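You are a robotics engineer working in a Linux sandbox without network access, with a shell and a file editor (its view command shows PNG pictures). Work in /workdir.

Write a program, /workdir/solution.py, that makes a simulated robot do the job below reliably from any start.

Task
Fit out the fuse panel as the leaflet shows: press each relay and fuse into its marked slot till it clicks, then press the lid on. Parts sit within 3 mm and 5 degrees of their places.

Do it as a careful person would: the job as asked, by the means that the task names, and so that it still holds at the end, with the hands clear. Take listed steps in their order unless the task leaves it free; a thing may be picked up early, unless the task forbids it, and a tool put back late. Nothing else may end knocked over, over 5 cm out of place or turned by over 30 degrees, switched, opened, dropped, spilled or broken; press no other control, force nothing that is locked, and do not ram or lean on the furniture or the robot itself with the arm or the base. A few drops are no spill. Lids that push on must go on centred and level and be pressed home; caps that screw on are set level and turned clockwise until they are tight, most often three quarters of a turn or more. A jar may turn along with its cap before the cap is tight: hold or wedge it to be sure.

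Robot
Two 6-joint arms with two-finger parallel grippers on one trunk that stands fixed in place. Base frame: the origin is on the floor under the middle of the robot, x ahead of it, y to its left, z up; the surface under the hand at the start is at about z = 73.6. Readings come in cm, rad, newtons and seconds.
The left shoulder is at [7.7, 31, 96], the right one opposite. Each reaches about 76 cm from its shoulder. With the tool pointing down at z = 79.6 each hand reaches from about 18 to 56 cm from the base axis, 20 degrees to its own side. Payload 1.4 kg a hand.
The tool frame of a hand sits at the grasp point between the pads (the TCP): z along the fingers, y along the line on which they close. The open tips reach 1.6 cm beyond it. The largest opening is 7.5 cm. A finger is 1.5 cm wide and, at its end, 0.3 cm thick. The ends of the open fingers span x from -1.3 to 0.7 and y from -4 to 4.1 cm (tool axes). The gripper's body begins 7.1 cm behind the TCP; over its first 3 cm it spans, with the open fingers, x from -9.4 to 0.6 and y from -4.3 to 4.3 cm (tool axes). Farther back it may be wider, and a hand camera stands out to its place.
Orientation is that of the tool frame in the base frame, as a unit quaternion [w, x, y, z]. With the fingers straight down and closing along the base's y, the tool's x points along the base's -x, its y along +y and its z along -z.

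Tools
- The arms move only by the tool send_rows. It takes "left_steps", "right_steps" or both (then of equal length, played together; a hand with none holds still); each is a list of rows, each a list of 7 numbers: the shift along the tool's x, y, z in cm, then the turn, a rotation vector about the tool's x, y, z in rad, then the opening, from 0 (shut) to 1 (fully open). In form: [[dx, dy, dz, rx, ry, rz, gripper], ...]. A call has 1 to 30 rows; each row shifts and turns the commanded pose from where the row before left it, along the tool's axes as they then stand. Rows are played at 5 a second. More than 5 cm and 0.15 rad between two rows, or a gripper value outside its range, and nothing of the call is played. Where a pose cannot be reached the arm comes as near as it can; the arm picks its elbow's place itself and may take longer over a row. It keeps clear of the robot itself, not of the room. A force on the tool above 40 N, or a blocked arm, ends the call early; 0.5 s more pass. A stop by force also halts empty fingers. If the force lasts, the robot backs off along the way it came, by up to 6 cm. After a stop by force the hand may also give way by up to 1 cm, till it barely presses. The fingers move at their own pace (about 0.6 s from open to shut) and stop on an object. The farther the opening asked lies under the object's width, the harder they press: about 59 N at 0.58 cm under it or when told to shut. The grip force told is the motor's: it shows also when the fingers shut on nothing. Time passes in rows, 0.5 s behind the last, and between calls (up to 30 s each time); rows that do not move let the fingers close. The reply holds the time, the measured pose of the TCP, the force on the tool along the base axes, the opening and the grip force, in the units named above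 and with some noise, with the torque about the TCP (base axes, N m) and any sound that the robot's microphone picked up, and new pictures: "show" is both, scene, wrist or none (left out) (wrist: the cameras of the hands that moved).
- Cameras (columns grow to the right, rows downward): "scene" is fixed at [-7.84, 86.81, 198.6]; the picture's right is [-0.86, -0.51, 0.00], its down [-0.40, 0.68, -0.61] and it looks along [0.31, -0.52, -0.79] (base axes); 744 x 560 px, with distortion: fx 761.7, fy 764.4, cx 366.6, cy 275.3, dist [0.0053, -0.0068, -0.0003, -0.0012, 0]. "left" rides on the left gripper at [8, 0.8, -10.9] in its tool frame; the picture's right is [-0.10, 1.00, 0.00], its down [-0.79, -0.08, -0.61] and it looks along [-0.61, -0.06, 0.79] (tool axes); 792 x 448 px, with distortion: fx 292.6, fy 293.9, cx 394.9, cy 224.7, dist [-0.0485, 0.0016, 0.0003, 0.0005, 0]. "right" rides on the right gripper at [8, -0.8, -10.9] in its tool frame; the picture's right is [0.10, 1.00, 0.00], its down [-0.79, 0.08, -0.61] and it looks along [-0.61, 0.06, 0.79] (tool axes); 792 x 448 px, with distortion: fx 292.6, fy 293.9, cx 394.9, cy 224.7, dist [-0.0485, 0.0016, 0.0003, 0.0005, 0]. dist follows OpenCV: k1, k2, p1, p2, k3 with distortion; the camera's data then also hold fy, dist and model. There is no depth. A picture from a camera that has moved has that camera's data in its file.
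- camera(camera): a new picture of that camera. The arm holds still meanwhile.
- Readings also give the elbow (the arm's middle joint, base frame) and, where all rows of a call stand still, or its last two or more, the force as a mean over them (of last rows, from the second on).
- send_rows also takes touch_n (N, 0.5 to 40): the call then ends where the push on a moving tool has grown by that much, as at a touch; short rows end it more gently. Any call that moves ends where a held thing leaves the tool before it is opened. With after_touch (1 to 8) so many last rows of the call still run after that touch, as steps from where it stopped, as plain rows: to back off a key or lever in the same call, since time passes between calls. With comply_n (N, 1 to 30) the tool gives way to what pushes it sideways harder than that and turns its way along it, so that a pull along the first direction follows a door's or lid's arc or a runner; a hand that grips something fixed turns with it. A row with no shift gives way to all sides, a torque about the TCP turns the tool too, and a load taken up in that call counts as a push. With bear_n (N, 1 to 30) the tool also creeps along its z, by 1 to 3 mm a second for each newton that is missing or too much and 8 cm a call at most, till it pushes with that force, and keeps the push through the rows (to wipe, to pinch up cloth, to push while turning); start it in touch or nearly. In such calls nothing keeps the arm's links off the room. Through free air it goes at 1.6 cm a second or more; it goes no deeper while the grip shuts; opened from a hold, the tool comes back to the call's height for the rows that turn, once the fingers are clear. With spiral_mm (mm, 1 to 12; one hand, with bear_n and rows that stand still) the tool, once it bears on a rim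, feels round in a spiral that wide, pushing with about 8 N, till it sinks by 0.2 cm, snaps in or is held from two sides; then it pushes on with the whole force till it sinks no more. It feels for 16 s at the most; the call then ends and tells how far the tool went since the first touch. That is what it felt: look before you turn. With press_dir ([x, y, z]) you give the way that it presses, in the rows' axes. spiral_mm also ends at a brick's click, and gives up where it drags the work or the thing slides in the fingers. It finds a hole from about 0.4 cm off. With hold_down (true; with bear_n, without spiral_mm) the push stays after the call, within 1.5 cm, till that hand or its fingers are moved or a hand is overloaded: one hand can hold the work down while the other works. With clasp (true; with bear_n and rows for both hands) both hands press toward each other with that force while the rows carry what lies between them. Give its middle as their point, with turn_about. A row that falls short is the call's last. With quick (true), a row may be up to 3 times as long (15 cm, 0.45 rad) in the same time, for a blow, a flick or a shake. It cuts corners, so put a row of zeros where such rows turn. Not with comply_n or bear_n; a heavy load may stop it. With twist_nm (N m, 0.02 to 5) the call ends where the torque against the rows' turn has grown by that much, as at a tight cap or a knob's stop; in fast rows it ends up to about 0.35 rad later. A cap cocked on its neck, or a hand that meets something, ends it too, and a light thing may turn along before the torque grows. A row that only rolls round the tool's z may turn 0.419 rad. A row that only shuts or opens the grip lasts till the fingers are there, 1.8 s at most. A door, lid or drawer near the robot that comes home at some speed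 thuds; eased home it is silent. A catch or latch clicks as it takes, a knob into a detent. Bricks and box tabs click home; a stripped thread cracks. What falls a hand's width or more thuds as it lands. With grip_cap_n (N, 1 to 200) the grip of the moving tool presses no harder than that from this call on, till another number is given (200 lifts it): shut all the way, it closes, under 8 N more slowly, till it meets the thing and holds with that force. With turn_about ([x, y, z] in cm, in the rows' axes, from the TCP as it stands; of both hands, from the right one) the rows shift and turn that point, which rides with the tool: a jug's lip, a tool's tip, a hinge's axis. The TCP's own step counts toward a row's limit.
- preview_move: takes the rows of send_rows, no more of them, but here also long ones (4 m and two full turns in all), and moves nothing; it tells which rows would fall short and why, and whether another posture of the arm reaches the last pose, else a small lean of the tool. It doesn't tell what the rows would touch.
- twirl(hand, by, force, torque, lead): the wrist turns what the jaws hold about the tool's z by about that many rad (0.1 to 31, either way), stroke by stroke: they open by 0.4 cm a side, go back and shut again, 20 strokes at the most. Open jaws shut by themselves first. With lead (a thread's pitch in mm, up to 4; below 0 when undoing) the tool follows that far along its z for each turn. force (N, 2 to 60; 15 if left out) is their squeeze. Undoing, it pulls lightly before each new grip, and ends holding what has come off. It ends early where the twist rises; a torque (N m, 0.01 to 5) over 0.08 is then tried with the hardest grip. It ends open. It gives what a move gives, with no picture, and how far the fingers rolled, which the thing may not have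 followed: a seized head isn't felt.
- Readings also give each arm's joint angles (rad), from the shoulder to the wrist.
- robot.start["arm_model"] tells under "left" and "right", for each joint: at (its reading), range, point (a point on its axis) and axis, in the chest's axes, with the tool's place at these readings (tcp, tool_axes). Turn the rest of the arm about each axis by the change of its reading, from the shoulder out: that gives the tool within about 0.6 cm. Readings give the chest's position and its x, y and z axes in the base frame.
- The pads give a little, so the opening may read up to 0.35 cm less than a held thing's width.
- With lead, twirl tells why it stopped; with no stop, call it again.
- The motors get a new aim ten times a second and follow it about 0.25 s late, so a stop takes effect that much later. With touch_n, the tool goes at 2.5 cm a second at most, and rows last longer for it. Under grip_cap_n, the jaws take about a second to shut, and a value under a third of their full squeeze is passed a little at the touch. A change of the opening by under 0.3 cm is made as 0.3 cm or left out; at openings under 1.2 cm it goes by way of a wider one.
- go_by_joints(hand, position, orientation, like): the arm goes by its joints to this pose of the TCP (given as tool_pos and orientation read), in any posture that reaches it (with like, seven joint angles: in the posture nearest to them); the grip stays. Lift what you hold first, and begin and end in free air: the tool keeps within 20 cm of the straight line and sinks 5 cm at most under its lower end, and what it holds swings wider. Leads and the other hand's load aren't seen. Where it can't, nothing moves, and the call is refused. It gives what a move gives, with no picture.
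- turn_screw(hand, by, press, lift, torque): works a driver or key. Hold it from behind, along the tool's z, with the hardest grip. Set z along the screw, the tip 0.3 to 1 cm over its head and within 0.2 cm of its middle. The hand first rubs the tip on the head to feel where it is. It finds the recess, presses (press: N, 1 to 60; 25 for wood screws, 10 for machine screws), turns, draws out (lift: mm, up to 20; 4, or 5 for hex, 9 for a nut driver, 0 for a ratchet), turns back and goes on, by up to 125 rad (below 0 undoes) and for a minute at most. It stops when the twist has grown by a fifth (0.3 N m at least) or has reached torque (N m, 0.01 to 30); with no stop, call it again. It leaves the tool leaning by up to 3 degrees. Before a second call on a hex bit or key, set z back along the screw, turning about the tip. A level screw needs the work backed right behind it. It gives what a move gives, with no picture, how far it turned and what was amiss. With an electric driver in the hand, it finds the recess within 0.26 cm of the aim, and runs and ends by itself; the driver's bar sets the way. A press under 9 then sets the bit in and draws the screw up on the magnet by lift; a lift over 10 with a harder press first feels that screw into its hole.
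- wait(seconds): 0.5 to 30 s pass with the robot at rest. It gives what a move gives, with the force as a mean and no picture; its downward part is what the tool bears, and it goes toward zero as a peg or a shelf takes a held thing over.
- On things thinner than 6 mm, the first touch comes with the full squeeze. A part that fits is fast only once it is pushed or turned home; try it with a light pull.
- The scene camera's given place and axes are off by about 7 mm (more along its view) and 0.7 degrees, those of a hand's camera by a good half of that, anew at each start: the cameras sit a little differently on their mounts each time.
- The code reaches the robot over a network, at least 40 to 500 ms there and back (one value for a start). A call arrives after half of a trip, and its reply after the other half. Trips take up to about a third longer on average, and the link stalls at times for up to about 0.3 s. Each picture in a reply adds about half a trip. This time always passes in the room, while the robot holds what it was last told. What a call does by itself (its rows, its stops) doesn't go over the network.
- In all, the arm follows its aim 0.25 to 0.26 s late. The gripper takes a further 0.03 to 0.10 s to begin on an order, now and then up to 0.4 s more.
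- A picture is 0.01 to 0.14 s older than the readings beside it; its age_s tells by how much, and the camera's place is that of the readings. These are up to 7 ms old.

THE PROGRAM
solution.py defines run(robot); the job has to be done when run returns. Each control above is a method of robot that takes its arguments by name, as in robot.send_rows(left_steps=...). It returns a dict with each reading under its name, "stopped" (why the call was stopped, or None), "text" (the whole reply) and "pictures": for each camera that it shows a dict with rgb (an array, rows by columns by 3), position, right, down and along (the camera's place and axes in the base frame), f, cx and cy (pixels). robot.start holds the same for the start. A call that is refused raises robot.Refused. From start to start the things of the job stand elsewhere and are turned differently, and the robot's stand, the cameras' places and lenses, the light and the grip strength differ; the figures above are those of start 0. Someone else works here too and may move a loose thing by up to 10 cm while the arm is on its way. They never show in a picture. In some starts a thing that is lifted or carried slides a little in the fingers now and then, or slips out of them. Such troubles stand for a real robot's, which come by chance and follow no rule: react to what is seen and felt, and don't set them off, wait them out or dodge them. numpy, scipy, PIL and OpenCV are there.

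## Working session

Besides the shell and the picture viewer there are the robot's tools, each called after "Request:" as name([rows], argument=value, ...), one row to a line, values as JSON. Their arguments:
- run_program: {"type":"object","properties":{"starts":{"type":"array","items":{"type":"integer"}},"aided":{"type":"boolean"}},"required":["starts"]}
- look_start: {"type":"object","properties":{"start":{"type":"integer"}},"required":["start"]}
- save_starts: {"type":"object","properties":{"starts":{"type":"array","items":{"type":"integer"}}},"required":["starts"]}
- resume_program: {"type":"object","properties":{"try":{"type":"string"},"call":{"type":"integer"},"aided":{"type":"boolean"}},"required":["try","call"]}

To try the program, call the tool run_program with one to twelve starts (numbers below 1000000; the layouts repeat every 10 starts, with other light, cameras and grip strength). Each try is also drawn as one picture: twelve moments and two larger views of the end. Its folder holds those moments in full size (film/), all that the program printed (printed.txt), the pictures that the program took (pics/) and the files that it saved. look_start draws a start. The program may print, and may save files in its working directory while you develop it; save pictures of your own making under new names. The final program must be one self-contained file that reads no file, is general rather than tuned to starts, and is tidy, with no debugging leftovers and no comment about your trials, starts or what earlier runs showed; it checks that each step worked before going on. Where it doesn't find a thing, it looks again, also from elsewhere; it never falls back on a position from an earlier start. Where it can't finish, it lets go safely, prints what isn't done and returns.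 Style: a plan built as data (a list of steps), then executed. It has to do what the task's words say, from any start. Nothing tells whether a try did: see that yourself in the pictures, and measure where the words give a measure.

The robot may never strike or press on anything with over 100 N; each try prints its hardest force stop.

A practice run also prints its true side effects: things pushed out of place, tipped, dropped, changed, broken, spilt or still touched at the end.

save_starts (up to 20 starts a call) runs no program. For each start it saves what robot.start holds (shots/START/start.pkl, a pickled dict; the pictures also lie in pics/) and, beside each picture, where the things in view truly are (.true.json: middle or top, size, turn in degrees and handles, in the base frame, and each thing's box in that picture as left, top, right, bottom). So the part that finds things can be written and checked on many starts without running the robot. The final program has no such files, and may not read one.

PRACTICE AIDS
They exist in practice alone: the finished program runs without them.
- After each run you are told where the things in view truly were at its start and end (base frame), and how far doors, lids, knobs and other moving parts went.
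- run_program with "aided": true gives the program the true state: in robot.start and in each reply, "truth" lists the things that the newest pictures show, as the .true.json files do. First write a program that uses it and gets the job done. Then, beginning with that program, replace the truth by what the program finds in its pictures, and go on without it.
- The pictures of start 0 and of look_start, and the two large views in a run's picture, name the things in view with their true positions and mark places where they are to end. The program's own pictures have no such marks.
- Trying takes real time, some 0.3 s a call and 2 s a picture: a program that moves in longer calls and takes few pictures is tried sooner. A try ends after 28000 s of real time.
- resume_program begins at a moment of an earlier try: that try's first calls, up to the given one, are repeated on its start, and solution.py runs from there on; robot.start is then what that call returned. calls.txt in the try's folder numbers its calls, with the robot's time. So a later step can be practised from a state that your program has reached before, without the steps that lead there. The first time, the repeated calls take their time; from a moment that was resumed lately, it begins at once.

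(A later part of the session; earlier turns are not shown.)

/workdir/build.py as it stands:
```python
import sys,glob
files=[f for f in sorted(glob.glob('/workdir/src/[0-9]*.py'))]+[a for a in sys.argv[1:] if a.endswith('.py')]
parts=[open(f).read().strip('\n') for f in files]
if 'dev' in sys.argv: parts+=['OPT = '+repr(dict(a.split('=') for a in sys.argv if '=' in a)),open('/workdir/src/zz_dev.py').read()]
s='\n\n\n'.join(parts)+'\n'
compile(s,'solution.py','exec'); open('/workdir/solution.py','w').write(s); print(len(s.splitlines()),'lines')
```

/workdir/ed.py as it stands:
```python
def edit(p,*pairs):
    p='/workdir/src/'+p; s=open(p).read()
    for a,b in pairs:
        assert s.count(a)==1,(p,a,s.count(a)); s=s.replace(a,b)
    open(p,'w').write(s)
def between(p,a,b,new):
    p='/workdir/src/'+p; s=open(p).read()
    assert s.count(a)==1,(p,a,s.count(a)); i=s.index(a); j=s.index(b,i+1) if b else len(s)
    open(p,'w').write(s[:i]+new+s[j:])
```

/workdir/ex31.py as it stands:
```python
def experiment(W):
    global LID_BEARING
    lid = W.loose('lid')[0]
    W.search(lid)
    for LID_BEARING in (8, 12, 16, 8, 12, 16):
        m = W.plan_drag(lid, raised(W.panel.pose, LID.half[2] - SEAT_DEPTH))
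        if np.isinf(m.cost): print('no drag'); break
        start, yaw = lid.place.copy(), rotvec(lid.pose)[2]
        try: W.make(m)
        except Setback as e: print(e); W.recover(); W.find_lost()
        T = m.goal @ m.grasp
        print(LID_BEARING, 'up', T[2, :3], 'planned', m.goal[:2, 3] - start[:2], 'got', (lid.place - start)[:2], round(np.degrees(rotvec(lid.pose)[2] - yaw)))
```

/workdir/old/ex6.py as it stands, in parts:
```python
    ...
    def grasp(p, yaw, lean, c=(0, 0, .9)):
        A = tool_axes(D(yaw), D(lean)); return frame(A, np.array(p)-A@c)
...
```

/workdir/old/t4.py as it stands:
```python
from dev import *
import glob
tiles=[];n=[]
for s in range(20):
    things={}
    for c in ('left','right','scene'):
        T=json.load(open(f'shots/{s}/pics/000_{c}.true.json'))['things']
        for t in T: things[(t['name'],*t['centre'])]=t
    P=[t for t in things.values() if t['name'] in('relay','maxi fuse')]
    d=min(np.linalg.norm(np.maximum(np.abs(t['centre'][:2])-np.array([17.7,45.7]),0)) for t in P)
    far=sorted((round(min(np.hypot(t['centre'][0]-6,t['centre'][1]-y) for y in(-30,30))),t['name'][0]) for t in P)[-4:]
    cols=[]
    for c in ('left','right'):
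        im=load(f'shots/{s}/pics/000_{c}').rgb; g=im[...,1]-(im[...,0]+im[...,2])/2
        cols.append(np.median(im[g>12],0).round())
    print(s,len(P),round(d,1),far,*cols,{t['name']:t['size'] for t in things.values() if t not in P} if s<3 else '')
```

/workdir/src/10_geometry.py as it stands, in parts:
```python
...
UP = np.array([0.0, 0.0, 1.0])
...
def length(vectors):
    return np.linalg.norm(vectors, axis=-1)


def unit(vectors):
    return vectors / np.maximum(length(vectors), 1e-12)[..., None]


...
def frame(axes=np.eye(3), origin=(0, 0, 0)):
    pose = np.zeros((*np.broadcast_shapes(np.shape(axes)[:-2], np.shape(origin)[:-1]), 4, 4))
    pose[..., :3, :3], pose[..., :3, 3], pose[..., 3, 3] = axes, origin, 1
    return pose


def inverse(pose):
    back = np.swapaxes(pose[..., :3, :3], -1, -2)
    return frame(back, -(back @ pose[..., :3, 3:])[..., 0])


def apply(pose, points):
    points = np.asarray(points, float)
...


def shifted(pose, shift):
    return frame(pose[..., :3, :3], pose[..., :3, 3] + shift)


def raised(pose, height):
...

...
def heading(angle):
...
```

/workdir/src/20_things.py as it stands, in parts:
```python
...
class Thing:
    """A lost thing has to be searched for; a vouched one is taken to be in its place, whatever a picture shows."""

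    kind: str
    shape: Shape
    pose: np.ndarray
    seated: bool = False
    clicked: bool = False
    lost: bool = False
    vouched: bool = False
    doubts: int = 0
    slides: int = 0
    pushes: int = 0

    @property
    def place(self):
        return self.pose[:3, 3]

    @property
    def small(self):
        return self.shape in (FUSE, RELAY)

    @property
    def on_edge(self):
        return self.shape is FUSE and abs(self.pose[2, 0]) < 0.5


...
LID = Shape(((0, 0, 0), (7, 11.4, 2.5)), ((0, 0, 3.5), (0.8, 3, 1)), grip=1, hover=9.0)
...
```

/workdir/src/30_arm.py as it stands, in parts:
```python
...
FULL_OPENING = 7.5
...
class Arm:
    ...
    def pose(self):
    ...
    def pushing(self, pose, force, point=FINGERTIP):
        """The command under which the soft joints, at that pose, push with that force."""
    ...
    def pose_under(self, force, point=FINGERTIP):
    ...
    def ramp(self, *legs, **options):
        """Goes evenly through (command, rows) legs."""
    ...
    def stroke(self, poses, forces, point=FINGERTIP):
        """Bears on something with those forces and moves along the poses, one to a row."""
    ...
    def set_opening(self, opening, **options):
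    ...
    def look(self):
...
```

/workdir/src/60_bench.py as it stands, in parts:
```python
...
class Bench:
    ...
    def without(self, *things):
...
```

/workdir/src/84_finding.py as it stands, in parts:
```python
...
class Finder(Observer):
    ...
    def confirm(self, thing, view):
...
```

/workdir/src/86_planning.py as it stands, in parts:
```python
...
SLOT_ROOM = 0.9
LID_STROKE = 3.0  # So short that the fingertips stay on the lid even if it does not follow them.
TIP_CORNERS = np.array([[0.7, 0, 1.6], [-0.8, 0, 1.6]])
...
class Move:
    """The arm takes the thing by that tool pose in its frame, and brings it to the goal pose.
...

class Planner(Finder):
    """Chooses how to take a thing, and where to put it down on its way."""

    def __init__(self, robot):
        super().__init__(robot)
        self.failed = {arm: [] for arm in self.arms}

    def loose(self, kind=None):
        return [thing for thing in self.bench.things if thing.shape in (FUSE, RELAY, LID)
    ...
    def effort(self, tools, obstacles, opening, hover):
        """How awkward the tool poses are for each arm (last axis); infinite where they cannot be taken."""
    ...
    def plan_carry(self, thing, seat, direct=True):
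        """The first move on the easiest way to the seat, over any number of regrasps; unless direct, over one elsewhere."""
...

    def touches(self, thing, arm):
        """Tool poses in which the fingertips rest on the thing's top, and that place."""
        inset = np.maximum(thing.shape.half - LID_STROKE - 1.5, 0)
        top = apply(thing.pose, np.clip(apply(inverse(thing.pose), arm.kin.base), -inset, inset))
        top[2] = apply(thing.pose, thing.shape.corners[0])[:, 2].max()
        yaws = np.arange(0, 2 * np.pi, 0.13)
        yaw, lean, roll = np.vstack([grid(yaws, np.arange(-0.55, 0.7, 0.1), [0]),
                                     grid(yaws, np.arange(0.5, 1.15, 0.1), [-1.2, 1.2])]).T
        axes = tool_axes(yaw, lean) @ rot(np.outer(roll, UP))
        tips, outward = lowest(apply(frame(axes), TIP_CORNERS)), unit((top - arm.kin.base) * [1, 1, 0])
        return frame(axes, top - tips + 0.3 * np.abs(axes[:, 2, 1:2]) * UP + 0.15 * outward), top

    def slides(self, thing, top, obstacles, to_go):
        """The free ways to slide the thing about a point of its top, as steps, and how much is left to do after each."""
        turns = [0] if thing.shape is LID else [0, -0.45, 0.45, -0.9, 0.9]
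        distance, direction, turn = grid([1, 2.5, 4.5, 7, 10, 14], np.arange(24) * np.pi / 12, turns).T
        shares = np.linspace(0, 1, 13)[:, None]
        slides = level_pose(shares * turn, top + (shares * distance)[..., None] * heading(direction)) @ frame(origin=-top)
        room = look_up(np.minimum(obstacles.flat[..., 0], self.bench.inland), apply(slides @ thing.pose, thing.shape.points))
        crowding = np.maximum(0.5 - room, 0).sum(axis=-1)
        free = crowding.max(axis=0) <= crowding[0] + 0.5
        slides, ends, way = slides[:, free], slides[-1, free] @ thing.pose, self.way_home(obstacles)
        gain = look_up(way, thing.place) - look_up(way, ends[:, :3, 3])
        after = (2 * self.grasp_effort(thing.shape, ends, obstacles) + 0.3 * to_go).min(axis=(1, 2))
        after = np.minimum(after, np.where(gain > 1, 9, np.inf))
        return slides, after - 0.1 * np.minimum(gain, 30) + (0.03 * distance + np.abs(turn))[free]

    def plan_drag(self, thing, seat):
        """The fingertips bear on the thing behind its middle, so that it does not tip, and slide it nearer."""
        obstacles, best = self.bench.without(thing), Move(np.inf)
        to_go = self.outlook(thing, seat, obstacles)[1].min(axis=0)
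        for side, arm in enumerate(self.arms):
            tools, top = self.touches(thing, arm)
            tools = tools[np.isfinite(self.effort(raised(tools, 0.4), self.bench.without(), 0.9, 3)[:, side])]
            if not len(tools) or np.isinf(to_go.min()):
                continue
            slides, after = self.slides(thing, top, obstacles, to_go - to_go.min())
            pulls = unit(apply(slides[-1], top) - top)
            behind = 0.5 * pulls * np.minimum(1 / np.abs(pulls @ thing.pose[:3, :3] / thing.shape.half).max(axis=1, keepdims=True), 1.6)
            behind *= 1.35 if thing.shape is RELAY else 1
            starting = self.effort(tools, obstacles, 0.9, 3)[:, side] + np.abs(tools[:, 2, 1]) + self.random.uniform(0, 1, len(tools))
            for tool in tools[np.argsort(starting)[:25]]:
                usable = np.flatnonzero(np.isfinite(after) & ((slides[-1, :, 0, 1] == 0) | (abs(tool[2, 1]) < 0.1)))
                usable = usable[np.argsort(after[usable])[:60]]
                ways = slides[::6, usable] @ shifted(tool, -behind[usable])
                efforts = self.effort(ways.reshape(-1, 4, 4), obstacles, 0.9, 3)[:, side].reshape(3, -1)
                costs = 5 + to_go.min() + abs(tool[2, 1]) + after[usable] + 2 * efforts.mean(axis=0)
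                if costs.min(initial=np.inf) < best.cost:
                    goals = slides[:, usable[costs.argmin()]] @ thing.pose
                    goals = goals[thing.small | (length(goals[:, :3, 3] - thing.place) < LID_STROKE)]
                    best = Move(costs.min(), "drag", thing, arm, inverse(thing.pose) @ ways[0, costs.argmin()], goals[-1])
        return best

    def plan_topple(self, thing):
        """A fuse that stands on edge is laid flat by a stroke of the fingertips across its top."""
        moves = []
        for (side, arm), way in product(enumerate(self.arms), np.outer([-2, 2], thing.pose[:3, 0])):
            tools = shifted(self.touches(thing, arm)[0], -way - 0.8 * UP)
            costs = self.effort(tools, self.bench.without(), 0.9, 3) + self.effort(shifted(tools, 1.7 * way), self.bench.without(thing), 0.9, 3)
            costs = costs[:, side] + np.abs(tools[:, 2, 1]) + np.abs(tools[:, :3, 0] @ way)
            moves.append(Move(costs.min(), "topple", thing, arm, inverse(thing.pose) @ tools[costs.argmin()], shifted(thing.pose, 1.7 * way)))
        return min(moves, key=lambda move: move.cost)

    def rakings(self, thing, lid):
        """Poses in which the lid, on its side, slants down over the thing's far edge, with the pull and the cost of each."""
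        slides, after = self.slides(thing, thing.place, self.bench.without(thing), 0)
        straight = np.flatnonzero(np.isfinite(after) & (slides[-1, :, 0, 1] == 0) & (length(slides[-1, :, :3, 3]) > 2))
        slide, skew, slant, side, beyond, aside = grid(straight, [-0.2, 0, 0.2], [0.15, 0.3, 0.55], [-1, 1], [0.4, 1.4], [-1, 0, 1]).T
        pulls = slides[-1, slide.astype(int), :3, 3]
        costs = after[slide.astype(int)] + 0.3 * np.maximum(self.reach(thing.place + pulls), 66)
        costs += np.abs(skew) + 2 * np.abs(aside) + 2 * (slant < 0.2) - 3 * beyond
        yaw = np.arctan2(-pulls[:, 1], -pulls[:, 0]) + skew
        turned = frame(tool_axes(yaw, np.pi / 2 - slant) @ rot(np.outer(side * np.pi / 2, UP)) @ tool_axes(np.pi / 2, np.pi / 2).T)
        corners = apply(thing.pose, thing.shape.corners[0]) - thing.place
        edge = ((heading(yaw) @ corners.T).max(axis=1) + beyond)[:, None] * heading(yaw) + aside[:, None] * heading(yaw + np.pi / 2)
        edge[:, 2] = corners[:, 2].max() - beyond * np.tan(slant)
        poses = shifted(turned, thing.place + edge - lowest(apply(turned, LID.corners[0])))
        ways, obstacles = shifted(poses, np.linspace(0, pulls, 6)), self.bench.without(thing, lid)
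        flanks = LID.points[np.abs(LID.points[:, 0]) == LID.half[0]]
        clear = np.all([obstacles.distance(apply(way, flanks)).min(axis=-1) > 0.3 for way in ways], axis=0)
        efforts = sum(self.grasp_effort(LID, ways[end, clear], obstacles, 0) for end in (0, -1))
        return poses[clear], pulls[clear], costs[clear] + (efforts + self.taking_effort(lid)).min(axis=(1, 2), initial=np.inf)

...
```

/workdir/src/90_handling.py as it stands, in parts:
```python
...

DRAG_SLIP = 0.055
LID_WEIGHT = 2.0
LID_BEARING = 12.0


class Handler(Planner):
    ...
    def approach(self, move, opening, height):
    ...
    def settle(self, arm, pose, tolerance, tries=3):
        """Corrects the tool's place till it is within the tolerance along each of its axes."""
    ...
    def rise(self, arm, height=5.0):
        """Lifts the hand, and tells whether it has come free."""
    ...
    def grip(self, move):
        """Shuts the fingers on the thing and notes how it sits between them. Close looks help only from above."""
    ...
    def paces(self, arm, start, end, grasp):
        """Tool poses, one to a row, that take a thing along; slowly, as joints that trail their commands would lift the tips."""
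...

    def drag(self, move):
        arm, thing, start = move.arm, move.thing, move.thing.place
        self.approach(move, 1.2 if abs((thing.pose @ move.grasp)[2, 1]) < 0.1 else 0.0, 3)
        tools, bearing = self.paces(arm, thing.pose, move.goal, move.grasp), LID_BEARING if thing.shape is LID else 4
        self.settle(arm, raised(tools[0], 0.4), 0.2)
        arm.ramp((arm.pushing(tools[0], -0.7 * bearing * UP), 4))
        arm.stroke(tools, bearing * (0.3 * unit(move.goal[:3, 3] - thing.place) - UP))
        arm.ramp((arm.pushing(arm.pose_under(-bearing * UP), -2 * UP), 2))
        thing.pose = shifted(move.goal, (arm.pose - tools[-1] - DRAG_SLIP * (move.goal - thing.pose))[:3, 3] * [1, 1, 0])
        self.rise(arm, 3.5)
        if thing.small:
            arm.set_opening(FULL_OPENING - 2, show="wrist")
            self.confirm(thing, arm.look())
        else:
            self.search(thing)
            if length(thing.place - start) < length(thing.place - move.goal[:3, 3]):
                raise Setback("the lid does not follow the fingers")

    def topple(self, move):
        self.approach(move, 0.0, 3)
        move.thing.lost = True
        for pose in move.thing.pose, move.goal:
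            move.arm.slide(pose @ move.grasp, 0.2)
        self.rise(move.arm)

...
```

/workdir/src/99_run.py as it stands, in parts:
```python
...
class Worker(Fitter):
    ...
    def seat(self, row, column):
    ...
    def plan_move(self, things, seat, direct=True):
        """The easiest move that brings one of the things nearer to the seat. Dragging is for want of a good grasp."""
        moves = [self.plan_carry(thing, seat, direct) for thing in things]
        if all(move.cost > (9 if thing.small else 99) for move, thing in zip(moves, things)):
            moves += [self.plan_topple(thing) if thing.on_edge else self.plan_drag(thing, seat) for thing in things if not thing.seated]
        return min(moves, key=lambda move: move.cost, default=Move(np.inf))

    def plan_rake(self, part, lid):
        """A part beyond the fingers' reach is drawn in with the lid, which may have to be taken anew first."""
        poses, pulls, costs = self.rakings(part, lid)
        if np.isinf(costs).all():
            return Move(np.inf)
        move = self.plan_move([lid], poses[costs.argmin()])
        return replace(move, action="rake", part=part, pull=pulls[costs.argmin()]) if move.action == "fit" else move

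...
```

View /workdir/v/m.png

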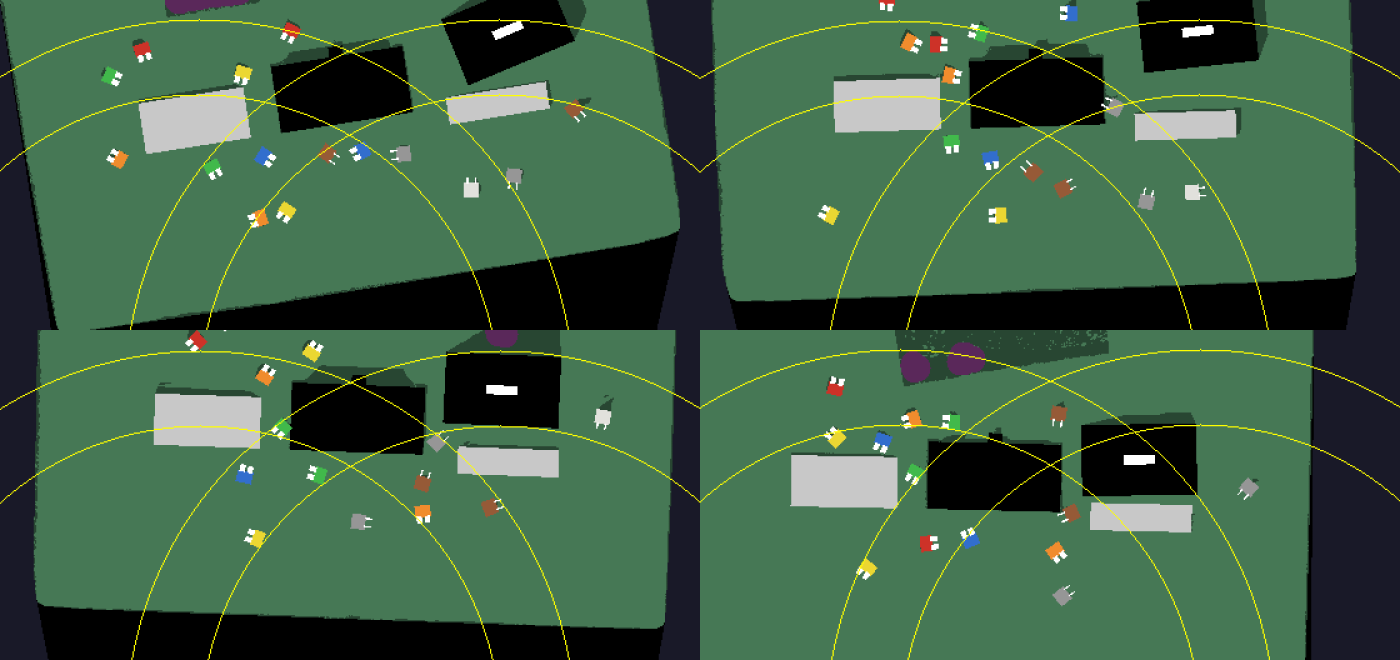

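```bash
cd /workdir && cat > /tmp/a.py <<'E'
from ed import *
edit('86_planning.py',
('''np.maximum(thing.shape.half - LID_STROKE - 1.5, 0)''','''np.maximum(thing.shape.half - 1.45, 0)'''),
('''        """Tool poses in which the fingertips rest on the thing's top, and that place."""''',
'''        """Tool poses in which the fingertips rest on the thing's top, and that place.

        A hand on its side reaches farther, but the back of a finger is too smooth to move the lid.
        """'''),
('''np.arange(0.5, 1.15, 0.1), [-1.2, 1.2])''','''np.arange(0.5, 1.15, 0.1), [-1.2, 1.2] * thing.small)'''),
('''LID_STROKE = 3.0  # So short that the fingertips stay on the lid even if it does not follow them.''','''LID_STROKE = 3.0'''))
E
python3 - < /tmp/a.py; sed -i 's/(8, 12, 16, 8, 12, 16)/(4, 4, 5, 5, 4, 5)/' ex31.py; python3 build.py dev cache=1 ex31.py
```

```text
2329 lines
```

Request:
run_program(starts=[57,8,22], aided=true)

```text
start 57: the program ran to its end; ended at 17 s after 4 calls; force stops 0; side effects: none; picture: runs/035_start57/film.png
truly, at the start (base frame, cm): relay middle [54.0, -10.2, 76.1], turned 97.0 degrees; relay middle [49.1, -32.9, 76.1], turned 173.0 degrees; relay middle [47.4, -24.4, 76.1], turned 0.0 degrees; relay middle [62.6, -45.4, 76.1], turned -142.0 degrees; relay middle [53.9, 4.0, 76.1], turned -126.0 degrees; maxi fuse middle [53.4, 16.8, 75.2], turned 148.0 degrees; maxi fuse middle [53.3, 46.3, 75.2], turned -29.0 degrees; maxi fuse middle [74.5, 41.3, 75.2], turned 107.0 degrees; maxi fuse middle [41.1, 18.3, 75.2], turned 20.0 degrees; maxi fuse middle [54.6, -2.1, 75.2], turned 26.0 degrees; maxi fuse middle [69.9, 21.4, 75.2], turned 74.0 degrees; maxi fuse middle [51.0, 27.2, 75.2], turned 117.0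 degrees; maxi fuse middle [69.6, 47.4, 75.2], turned 157.0 degrees; maxi fuse middle [78.3, 11.8, 75.2], turned 62.0 degrees; maxi fuse middle [42.4, 12.7, 75.2], turned 58.0 degrees; fuse panel lid middle [79.2, -31.8, 78.2], turned -67.0 degrees
truly, at the end (base frame, cm): relay middle [54.0, -10.2, 76.1], turned 97.0 degrees; relay middle [49.1, -32.9, 76.1], turned 173.0 degrees; relay middle [47.4, -24.4, 76.1], turned 0.0 degrees; relay middle [62.6, -45.4, 76.1], turned -142.0 degrees; relay middle [53.9, 4.0, 76.1], turned -126.0 degrees; maxi fuse middle [53.4, 16.8, 75.2], turned 148.0 degrees; maxi fuse middle [53.3, 46.3, 75.2], turned -29.0 degrees; maxi fuse middle [74.5, 41.3, 75.2], turned 107.0 degrees; maxi fuse middle [41.1, 18.3, 75.2], turned 20.0 degrees; maxi fuse middle [54.6, -2.1, 75.2], turned 26.0 degrees; maxi fuse middle [69.9, 21.4, 75.2], turned 74.0 degrees; maxi fuse middle [51.0, 27.2, 75.2], turned 117.0 degrees; maxi fuse middle [69.6, 47.4, 75.2], turned 157.0 degrees; maxi fuse middle [78.3, 11.8, 75.2], turned 62.0 degrees; maxi fuse middle [42.4, 12.7, 75.2], turned 58.0 degrees; fuse panel lid middle [79.2, -31.8, 78.2], turned -67.0 degrees
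no drag

start 8: the program ran to its end; ended at 202 s after 71 calls; force stops 0; side effects: none; picture: runs/035_start8/film.png
truly, at the start (base frame, cm): relay middle [62.7, -17.9, 75.9], turned -46.0 degrees; relay middle [46.4, -2.4, 75.9], turned -97.0 degrees; relay middle [68.1, -50.8, 75.9], turned -10.0 degrees; relay middle [54.6, -14.8, 75.9], turned -18.0 degrees; relay middle [49.4, -28.7, 75.9], turned -71.0 degrees; maxi fuse middle [86.5, 23.8, 75.0], turned 17.0 degrees; maxi fuse middle [47.9, -14.7, 75.0], turned 95.0 degrees; maxi fuse middle [82.5, 30.7, 75.0], turned 43.0 degrees; maxi fuse middle [76.0, 16.6, 75.0], turned -124.0 degrees; maxi fuse middle [56.0, 20.8, 75.0], turned -104.0 degrees; maxi fuse middle [80.7, 7.3, 75.0], turned -125.0 degrees; maxi fuse middle [65.0, 13.4, 75.2], turned 44.0 degrees; maxi fuse middle [55.9, 6.5, 75.0], turned -18.0 degrees; maxi fuse middle [86.6, 15.2, 75.0], turned 180.0 degrees; maxi fuse middle [43.3, 18.9, 75.0], turned -21.0 degrees; fuse panel lid middle [73.3, -30.6, 78.0], turned 87.0 degrees
truly, at the end (base frame, cm): relay middle [62.7, -17.9, 75.9], turned -46.0 degrees; relay middle [46.4, -2.4, 75.9], turned -97.0 degrees; relay middle [68.1, -50.8, 75.9], turned -10.0 degrees; relay middle [54.6, -14.8, 75.9], turned -18.0 degrees; relay middle [49.4, -28.7, 75.9], turned -71.0 degrees; maxi fuse middle [86.5, 23.8, 75.0], turned 17.0 degrees; maxi fuse middle [47.9, -14.7, 75.0], turned 95.0 degrees; maxi fuse middle [82.5, 30.7, 75.0], turned 43.0 degrees; maxi fuse middle [76.0, 16.6, 75.0], turned -124.0 degrees; maxi fuse middle [56.0, 20.8, 75.0], turned -104.0 degrees; maxi fuse middle [80.7, 7.3, 75.0], turned -125.0 degrees; maxi fuse middle [65.0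, 13.4, 75.2], turned 44.0 degrees; maxi fuse middle [55.9, 6.5, 75.0], turned -18.0 degrees; maxi fuse middle [86.6, 15.2, 75.0], turned 180.0 degrees; maxi fuse middle [43.3, 18.9, 75.0], turned -21.0 degrees; fuse panel lid middle [69.7, -36.7, 78.0], turned 92.0 degrees
4 up [-0.61  0.   -0.8 ] planned [-1.46 -2.53] got [-0.89 -1.8 ] 0
the lid does not follow the fingers
4 up [-0.61  0.   -0.8 ] planned [-2.12 -2.12] got [-1.03 -0.99] 1
5 up [-0.61  0.   -0.8 ] planned [-1.5 -2.6] got [-0.82 -1.96] 1
the lid does not follow the fingers
5 up [-0.61  0.   -0.8 ] planned [-1.77 -1.77] got [-0.74 -0.78] 2
4 up [-0.61  0.   -0.8 ] planned [-0.71 -0.71] got [-0.14 -0.73] 1
the lid does not follow the fingers
5 up [-0.61  0.   -0.8 ] planned [-0.26  0.97] got [-0.05 -0.06] 0

start 22: the program ran to its end; ended at 201 s after 67 calls; force stops 0; side effects: none; picture: runs/035_start22/film.png
truly, at the start (base frame, cm): relay middle [30.0, -20.1, 75.5], turned -12.0 degrees; relay middle [48.4, -12.9, 75.8], turned -88.0 degrees; relay middle [31.3, -29.7, 75.5], turned -85.0 degrees; relay middle [35.7, 3.1, 75.5], turned 49.0 degrees; relay middle [32.3, -3.8, 75.5], turned -63.0 degrees; maxi fuse middle [67.2, -4.5, 74.5], turned -4.0 degrees; maxi fuse middle [54.7, 18.9, 74.5], turned 167.0 degrees; maxi fuse middle [70.7, 31.7, 74.5], turned -97.0 degrees; maxi fuse middle [61.2, 27.0, 74.5], turned 154.0 degrees; maxi fuse middle [37.7, 11.1, 74.5], turned 102.0 degrees; maxi fuse middle [26.7, 9.8, 74.5], turned 3.0 degrees; maxi fuse middle [63.4, 13.6, 74.5], turned -16.0 degrees; maxi fuse middle [41.0, 19.0, 74.5], turned 96.0 degrees; maxi fuse middle [61.0, 21.6, 74.5], turned 175.0 degrees; maxi fuse middle [27.0, 43.6, 74.5], turned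 -27.0 degrees; fuse panel lid middle [64.0, -30.3, 77.6], turned 96.0 degrees
truly, at the end (base frame, cm): relay middle [30.0, -20.1, 75.5], turned -12.0 degrees; relay middle [48.4, -12.9, 75.8], turned -88.0 degrees; relay middle [31.3, -29.7, 75.5], turned -85.0 degrees; relay middle [35.7, 3.1, 75.5], turned 49.0 degrees; relay middle [32.3, -3.8, 75.5], turned -63.0 degrees; maxi fuse middle [67.2, -4.5, 74.5], turned -4.0 degrees; maxi fuse middle [54.7, 18.9, 74.5], turned 167.0 degrees; maxi fuse middle [70.7, 31.7, 74.5], turned -97.0 degrees; maxi fuse middle [61.2, 27.0, 74.5], turned 154.0 degrees; maxi fuse middle [37.7, 11.1, 74.5], turned 102.0 degrees; maxi fuse middle [26.7, 9.8, 74.5], turned 3.0 degrees; maxi fuse middle [63.4, 13.6, 74.5], turned -16.0 degrees; maxi fuse middle [41.0, 19.0, 74.5], turned 96.0 degrees; maxi fuse middle [61.0, 21.6, 74.5], turned 175.0 degrees; maxi fuse middle [27.0, 43.6, 74.5], turned -27.0 degrees; fuse panel lid middle [58.7, -29.0, 77.6], turned 110.0 degrees
4 up [-0.61  0.   -0.8 ] planned [-2.92  0.  ] got [-1.51  0.24] 3
the lid does not follow the fingers
4 up [-0.52  0.   -0.85] planned [-2.82  0.75] got [-0.69  0.29] 2
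the lid does not follow the fingers
5 up [-0.52  0.   -0.85] planned [-2.54 -0.68] got [-0.51  0.08] 2
5 up [-0.52  0.   -0.85] planned [-2.54  0.68] got [-1.23  0.72] 1
the lid does not follow the fingers
4 up [-0.52  0.   -0.85] planned [-2.41  0.65] got [-0.67  0.37] 1
the lid does not follow the fingers
5 up [-0.61  0.   -0.8 ] planned [-2.17 -1.25] got [-0.76 -0.49] 3
```

```bash
cd /workdir && cat > /tmp/a.py <<'E'
from ed import *
between('86_planning.py','    def touches(self','        yaws = np.arange(0, 2 * np.pi, 0.13)','''    def touches(self, thing, arm):
        """Tool poses in which the fingertips rest on the thing's top."""
''')
edit('86_planning.py',
('''LID_STROKE = 3.0
''',''),
('''[-1.2, 1.2] * thing.small)''','''[-1.2, 1.2])'''),
('''unit((top - arm.kin.base) * [1, 1, 0])
        return frame(axes, top - tips + 0.3 * np.abs(axes[:, 2, 1:2]) * UP + 0.15 * outward), top
''','''unit((thing.top - arm.kin.base) * [1, 1, 0])
        return frame(axes, thing.top - tips + 0.3 * np.abs(axes[:, 2, 1:2]) * UP + 0.15 * outward)
'''),
('''    def slides(self, thing, top, obstacles, to_go):
        """The free ways to slide the thing about a point of its top, as steps,''','''    def slides(self, thing, obstacles, to_go=0):
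        """The free ways to slide the thing, as steps,'''),
('''top + (shares * distance)[..., None] * heading(direction)) @ frame(origin=-top)''','''thing.place + (shares * distance)[..., None] * heading(direction)) @ frame(origin=-thing.place)'''),
('''            tools, top = self.touches(thing, arm)
''','''            tools = self.touches(thing, arm)
'''),
('''self.slides(thing, top, obstacles, to_go - to_go.min())
            pulls = unit(apply(slides[-1], top) - top)''','''self.slides(thing, obstacles, to_go - to_go.min())
            pulls = unit(apply(slides[-1], thing.place) - thing.place)'''),
('''                    goals = slides[:, usable[costs.argmin()]] @ thing.pose
                    goals = goals[thing.small | (length(goals[:, :3, 3] - thing.place) < LID_STROKE)]
                    best = Move(costs.min(), "drag", thing, arm, inverse(thing.pose) @ ways[0, costs.argmin()], goals[-1])
''','''                    goal = slides[-1, usable[costs.argmin()]] @ thing.pose
                    best = Move(costs.min(), "drag", thing, arm, inverse(thing.pose) @ ways[0, costs.argmin()], goal)
'''),
('''self.slides(thing, thing.place, self.bench.without(thing), 0)''','''self.slides(thing, self.bench.without(thing))'''))
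between('86_planning.py','    def plan_topple(','    def rakings(','''    def plan_shove(self, thing, strokes):
        """The best of the (start, way, cost) strokes, in which the shut fingers go down off the thing's middle and push it."""
        moves, everything, others = [], self.bench.without(), self.bench.without(thing)
        for (side, arm), (start, way, cost) in product(enumerate(self.arms), strokes):
            tools = shifted(self.touches(thing, arm), start)
            efforts = self.effort(tools, everything, 0.9, 3) + self.effort(shifted(tools, way), others, 0.9, 3)
            edgewise = tools[:, :3, 0] @ unit(way)
            costs = cost + efforts[:, side] + np.abs(tools[:, 2, 1]) + np.maximum(2 * edgewise, -9 * edgewise)
            moves.append(Move(costs.min(), "shove", thing, arm, inverse(thing.pose) @ tools[costs.argmin()], shifted(thing.pose, way)))
        return easiest(moves)

    def plan_topple(self, thing):
        """A fuse that stands on edge is laid flat by a stroke across its top."""
        return self.plan_shove(thing, [(-way - 0.8 * UP, 1.7 * way, 0) for way in np.outer([-2, 2], thing.pose[:3, 0])])

    def plan_shift(self, lid):
        """The lid is too heavy to follow a fingertip, so it is pushed by a side of its handle."""
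        slides, after = self.slides(lid, self.bench.without(lid))
        ways = slides[-1, :, :3, 3]
        sides = np.trunc(unit(ways) @ lid.pose[:3, :3] / 0.85)
        costs = np.where(sides.any(axis=1) & (length(ways) < 8), after, np.inf)
        strokes = zip(-sides * (LID.grip[1] + 1.3) @ lid.pose[:3, :3].T + 0.6 * UP, ways + 1.3 * unit(ways), costs)
        return self.plan_shove(lid, sorted(strokes, key=lambda stroke: stroke[2])[:12])

    def plan_slide(self, thing, seat):
        return self.plan_topple(thing) if thing.on_edge else self.plan_drag(thing, seat) if thing.small else self.plan_shift(thing)

''')
edit('86_planning.py',('''class Planner(Finder):''','''def easiest(moves):
    return min(moves, key=lambda move: move.cost, default=Move(np.inf))


class Planner(Finder):'''))
edit('20_things.py',('''    @property
    def small(self):''','''    @property
    def top(self):
        return np.append(self.place[:2], apply(self.pose, self.shape.corners[0])[:, 2].max())

    @property
    def small(self):'''))
between('99_run.py','        """The easiest move that brings one','    def plan_rake','''        """The easiest move that brings one of the things nearer to the seat. Sliding is for want of a good grasp."""
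        moves = [self.plan_carry(thing, seat, direct) for thing in things]
        if all(move.cost > (9 if thing.small else 15) for move, thing in zip(moves, things)):
            moves += [self.plan_slide(thing, seat) for thing in things if not thing.seated]
        return easiest(moves)

''')
between('90_handling.py','    def drag(self, move):','        self.approach(move, 0.0, 3)','''    def drag(self, move):
        arm, thing = move.arm, move.thing
        self.approach(move, 1.2 if abs((thing.pose @ move.grasp)[2, 1]) < 0.1 else 0.0, 3)
        tools = self.paces(arm, thing.pose, move.goal, move.grasp)
        self.settle(arm, raised(tools[0], 0.4), 0.2)
        arm.ramp((arm.pushing(tools[0], -0.7 * DRAG_PUSH * UP), 4))
        arm.stroke(tools, DRAG_PUSH * (0.3 * unit(move.goal[:3, 3] - thing.place) - UP))
        arm.ramp((arm.pushing(arm.pose_under(-DRAG_PUSH * UP), -2 * UP), 2))
        thing.pose = shifted(move.goal, (arm.pose - tools[-1] - DRAG_SLIP * (move.goal - thing.pose))[:3, 3] * [1, 1, 0])
        self.rise(arm, 3.5)
        arm.set_opening(FULL_OPENING - 2, show="wrist")
        self.confirm(thing, arm.look())

    def shove(self, move):
''')
edit('90_handling.py',('''LID_BEARING = 12.0
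''',''),('''DRAG_SLIP = 0.055''','''DRAG_PUSH = 4.0
DRAG_SLIP = 0.055'''))
E
python3 - < /tmp/a.py; cat ed.py; grep -n "def plan_topple" -B3 -A3 src/86_planning.py; grep -n "def shove" -A8 src/90_handling.py
```

```text
def edit(p,*pairs):
    p='/workdir/src/'+p; s=open(p).read()
    for a,b in pairs:
        assert s.count(a)==1,(p,a,s.count(a)); s=s.replace(a,b)
    open(p,'w').write(s)
def between(p,a,b,new):
    p='/workdir/src/'+p; s=open(p).read()
    assert s.count(a)==1,(p,a,s.count(a)); i=s.index(a); j=s.index(b,i+1) if b else len(s)
    open(p,'w').write(s[:i]+new+s[j:])
238-            moves.append(Move(costs.min(), "shove", thing, arm, inverse(thing.pose) @ tools[costs.argmin()], shifted(thing.pose, way)))
239-        return easiest(moves)
240-
241:    def plan_topple(self, thing):
242-        """A fuse that stands on edge is laid flat by a stroke across its top."""
243-        return self.plan_shove(thing, [(-way - 0.8 * UP, 1.7 * way, 0) for way in np.outer([-2, 2], thing.pose[:3, 0])])
244-
137:    def shove(self, move):
138-        self.approach(move, 0.0, 3)
139-        move.thing.lost = True
140-        for pose in move.thing.pose, move.goal:
141-            move.arm.slide(pose @ move.grasp, 0.2)
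142-        self.rise(move.arm)
143-
144-    def rake(self, move):
145-        """The lid is lowered with its weight borne, and then left to lie on the part while it is drawn back."""
```

```bash
cd /workdir && wc -l src/* && cat build.py && cat t4.py
```

```text
   117 src/10_geometry.py
    80 src/20_things.py
   274 src/30_arm.py
    74 src/40_views.py
   153 src/50_panel.py
   135 src/60_bench.py
   156 src/70_spotting.py
    86 src/80_moving.py
   198 src/82_looking.py
   150 src/84_finding.py
   282 src/86_planning.py
   154 src/90_handling.py
   115 src/94_fitting.py
   201 src/99_run.py
   120 src/zz_dev.py
  2295 total
import sys,glob
files=[f for f in sorted(glob.glob('/workdir/src/[0-9]*.py'))]+[a for a in sys.argv[1:] if a.endswith('.py')]
parts=[open(f).read().strip('\n') for f in files]
if 'dev' in sys.argv: parts+=['OPT = '+repr(dict(a.split('=') for a in sys.argv if '=' in a)),open('/workdir/src/zz_dev.py').read()]
s='\n\n\n'.join(parts)+'\n'
compile(s,'solution.py','exec'); open('/workdir/solution.py','w').write(s); print(len(s.splitlines()),'lines')
"""t4.py [starts]: dry run of the planner from cached states"""
from synth import *
from multiprocessing import Pool
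cv2.setNumThreads(1)
def lean(T): return round(np.degrees(np.arctan2(-T[2,0],-T[2,2])))
def f(S):
    o=synth(int(S[1:])) if S[0]=='s' else state(f'cache/{S}.pkl'); o.choose_parking(); t0=time.time(); out=[]; n=[0]
    lost=[t.kind for t in o.bench.things if t.lost]
    for t in o.bench.things: t.lost=False
    def make(m):
        s=f'{m.action[0]}{m.arm.name[0]}'; n[0]+=1
        if m.cost>(4 if m.action=='fit' else 7) or m.thing.shape is LID: s+=f'({lean(m.thing.pose@m.grasp)},{lean(m.goal@m.grasp)}|{m.cost:.0f})'
        if m.action=='drag': s+=f'[{min(length((m.thing.place-a.kin.base)[:2]) for a in o.arms):.0f} d{length(m.goal[:3,3]-m.thing.place):.0f} r{abs((m.goal@m.grasp)[2,1]):.1f}]'
        if m.action=='rake':
            s+=f'[{m.part.kind} {o.reach(m.part.place):.0f}>{o.reach(m.part.place+m.pull):.0f} sl{np.arcsin(abs(m.goal[2,1])):.2f}]'; m.part.pose=shifted(m.part.pose,m.pull); m.goal=m.thing.pose
        m.thing.pose=m.goal; m.thing.seated=m.thing.clicked=m.action=='fit'
        if len(s)>2: out.append(f'{k}:'+s)
    o.make=make; o.search=lambda t:None
    for k,s in list(enumerate(PLAN))[4:21]:
        try: s.action(o,*s.arguments)
        except Setback as e: out.append(f'{k}:FAIL')
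    print(S,f'{time.time()-t0:.0f}s',__import__('resource').getrusage(0).ru_maxrss>>10,'MB',len(o.bench.things),lost,n[0],'moves',' '.join(out),flush=True)
with Pool(2) as p: p.map(f,sys.argv[1:] or sorted((f[6:-4] for f in glob.glob('cache/*.pkl')),key=lambda s:(s[-1],s)),1)
```

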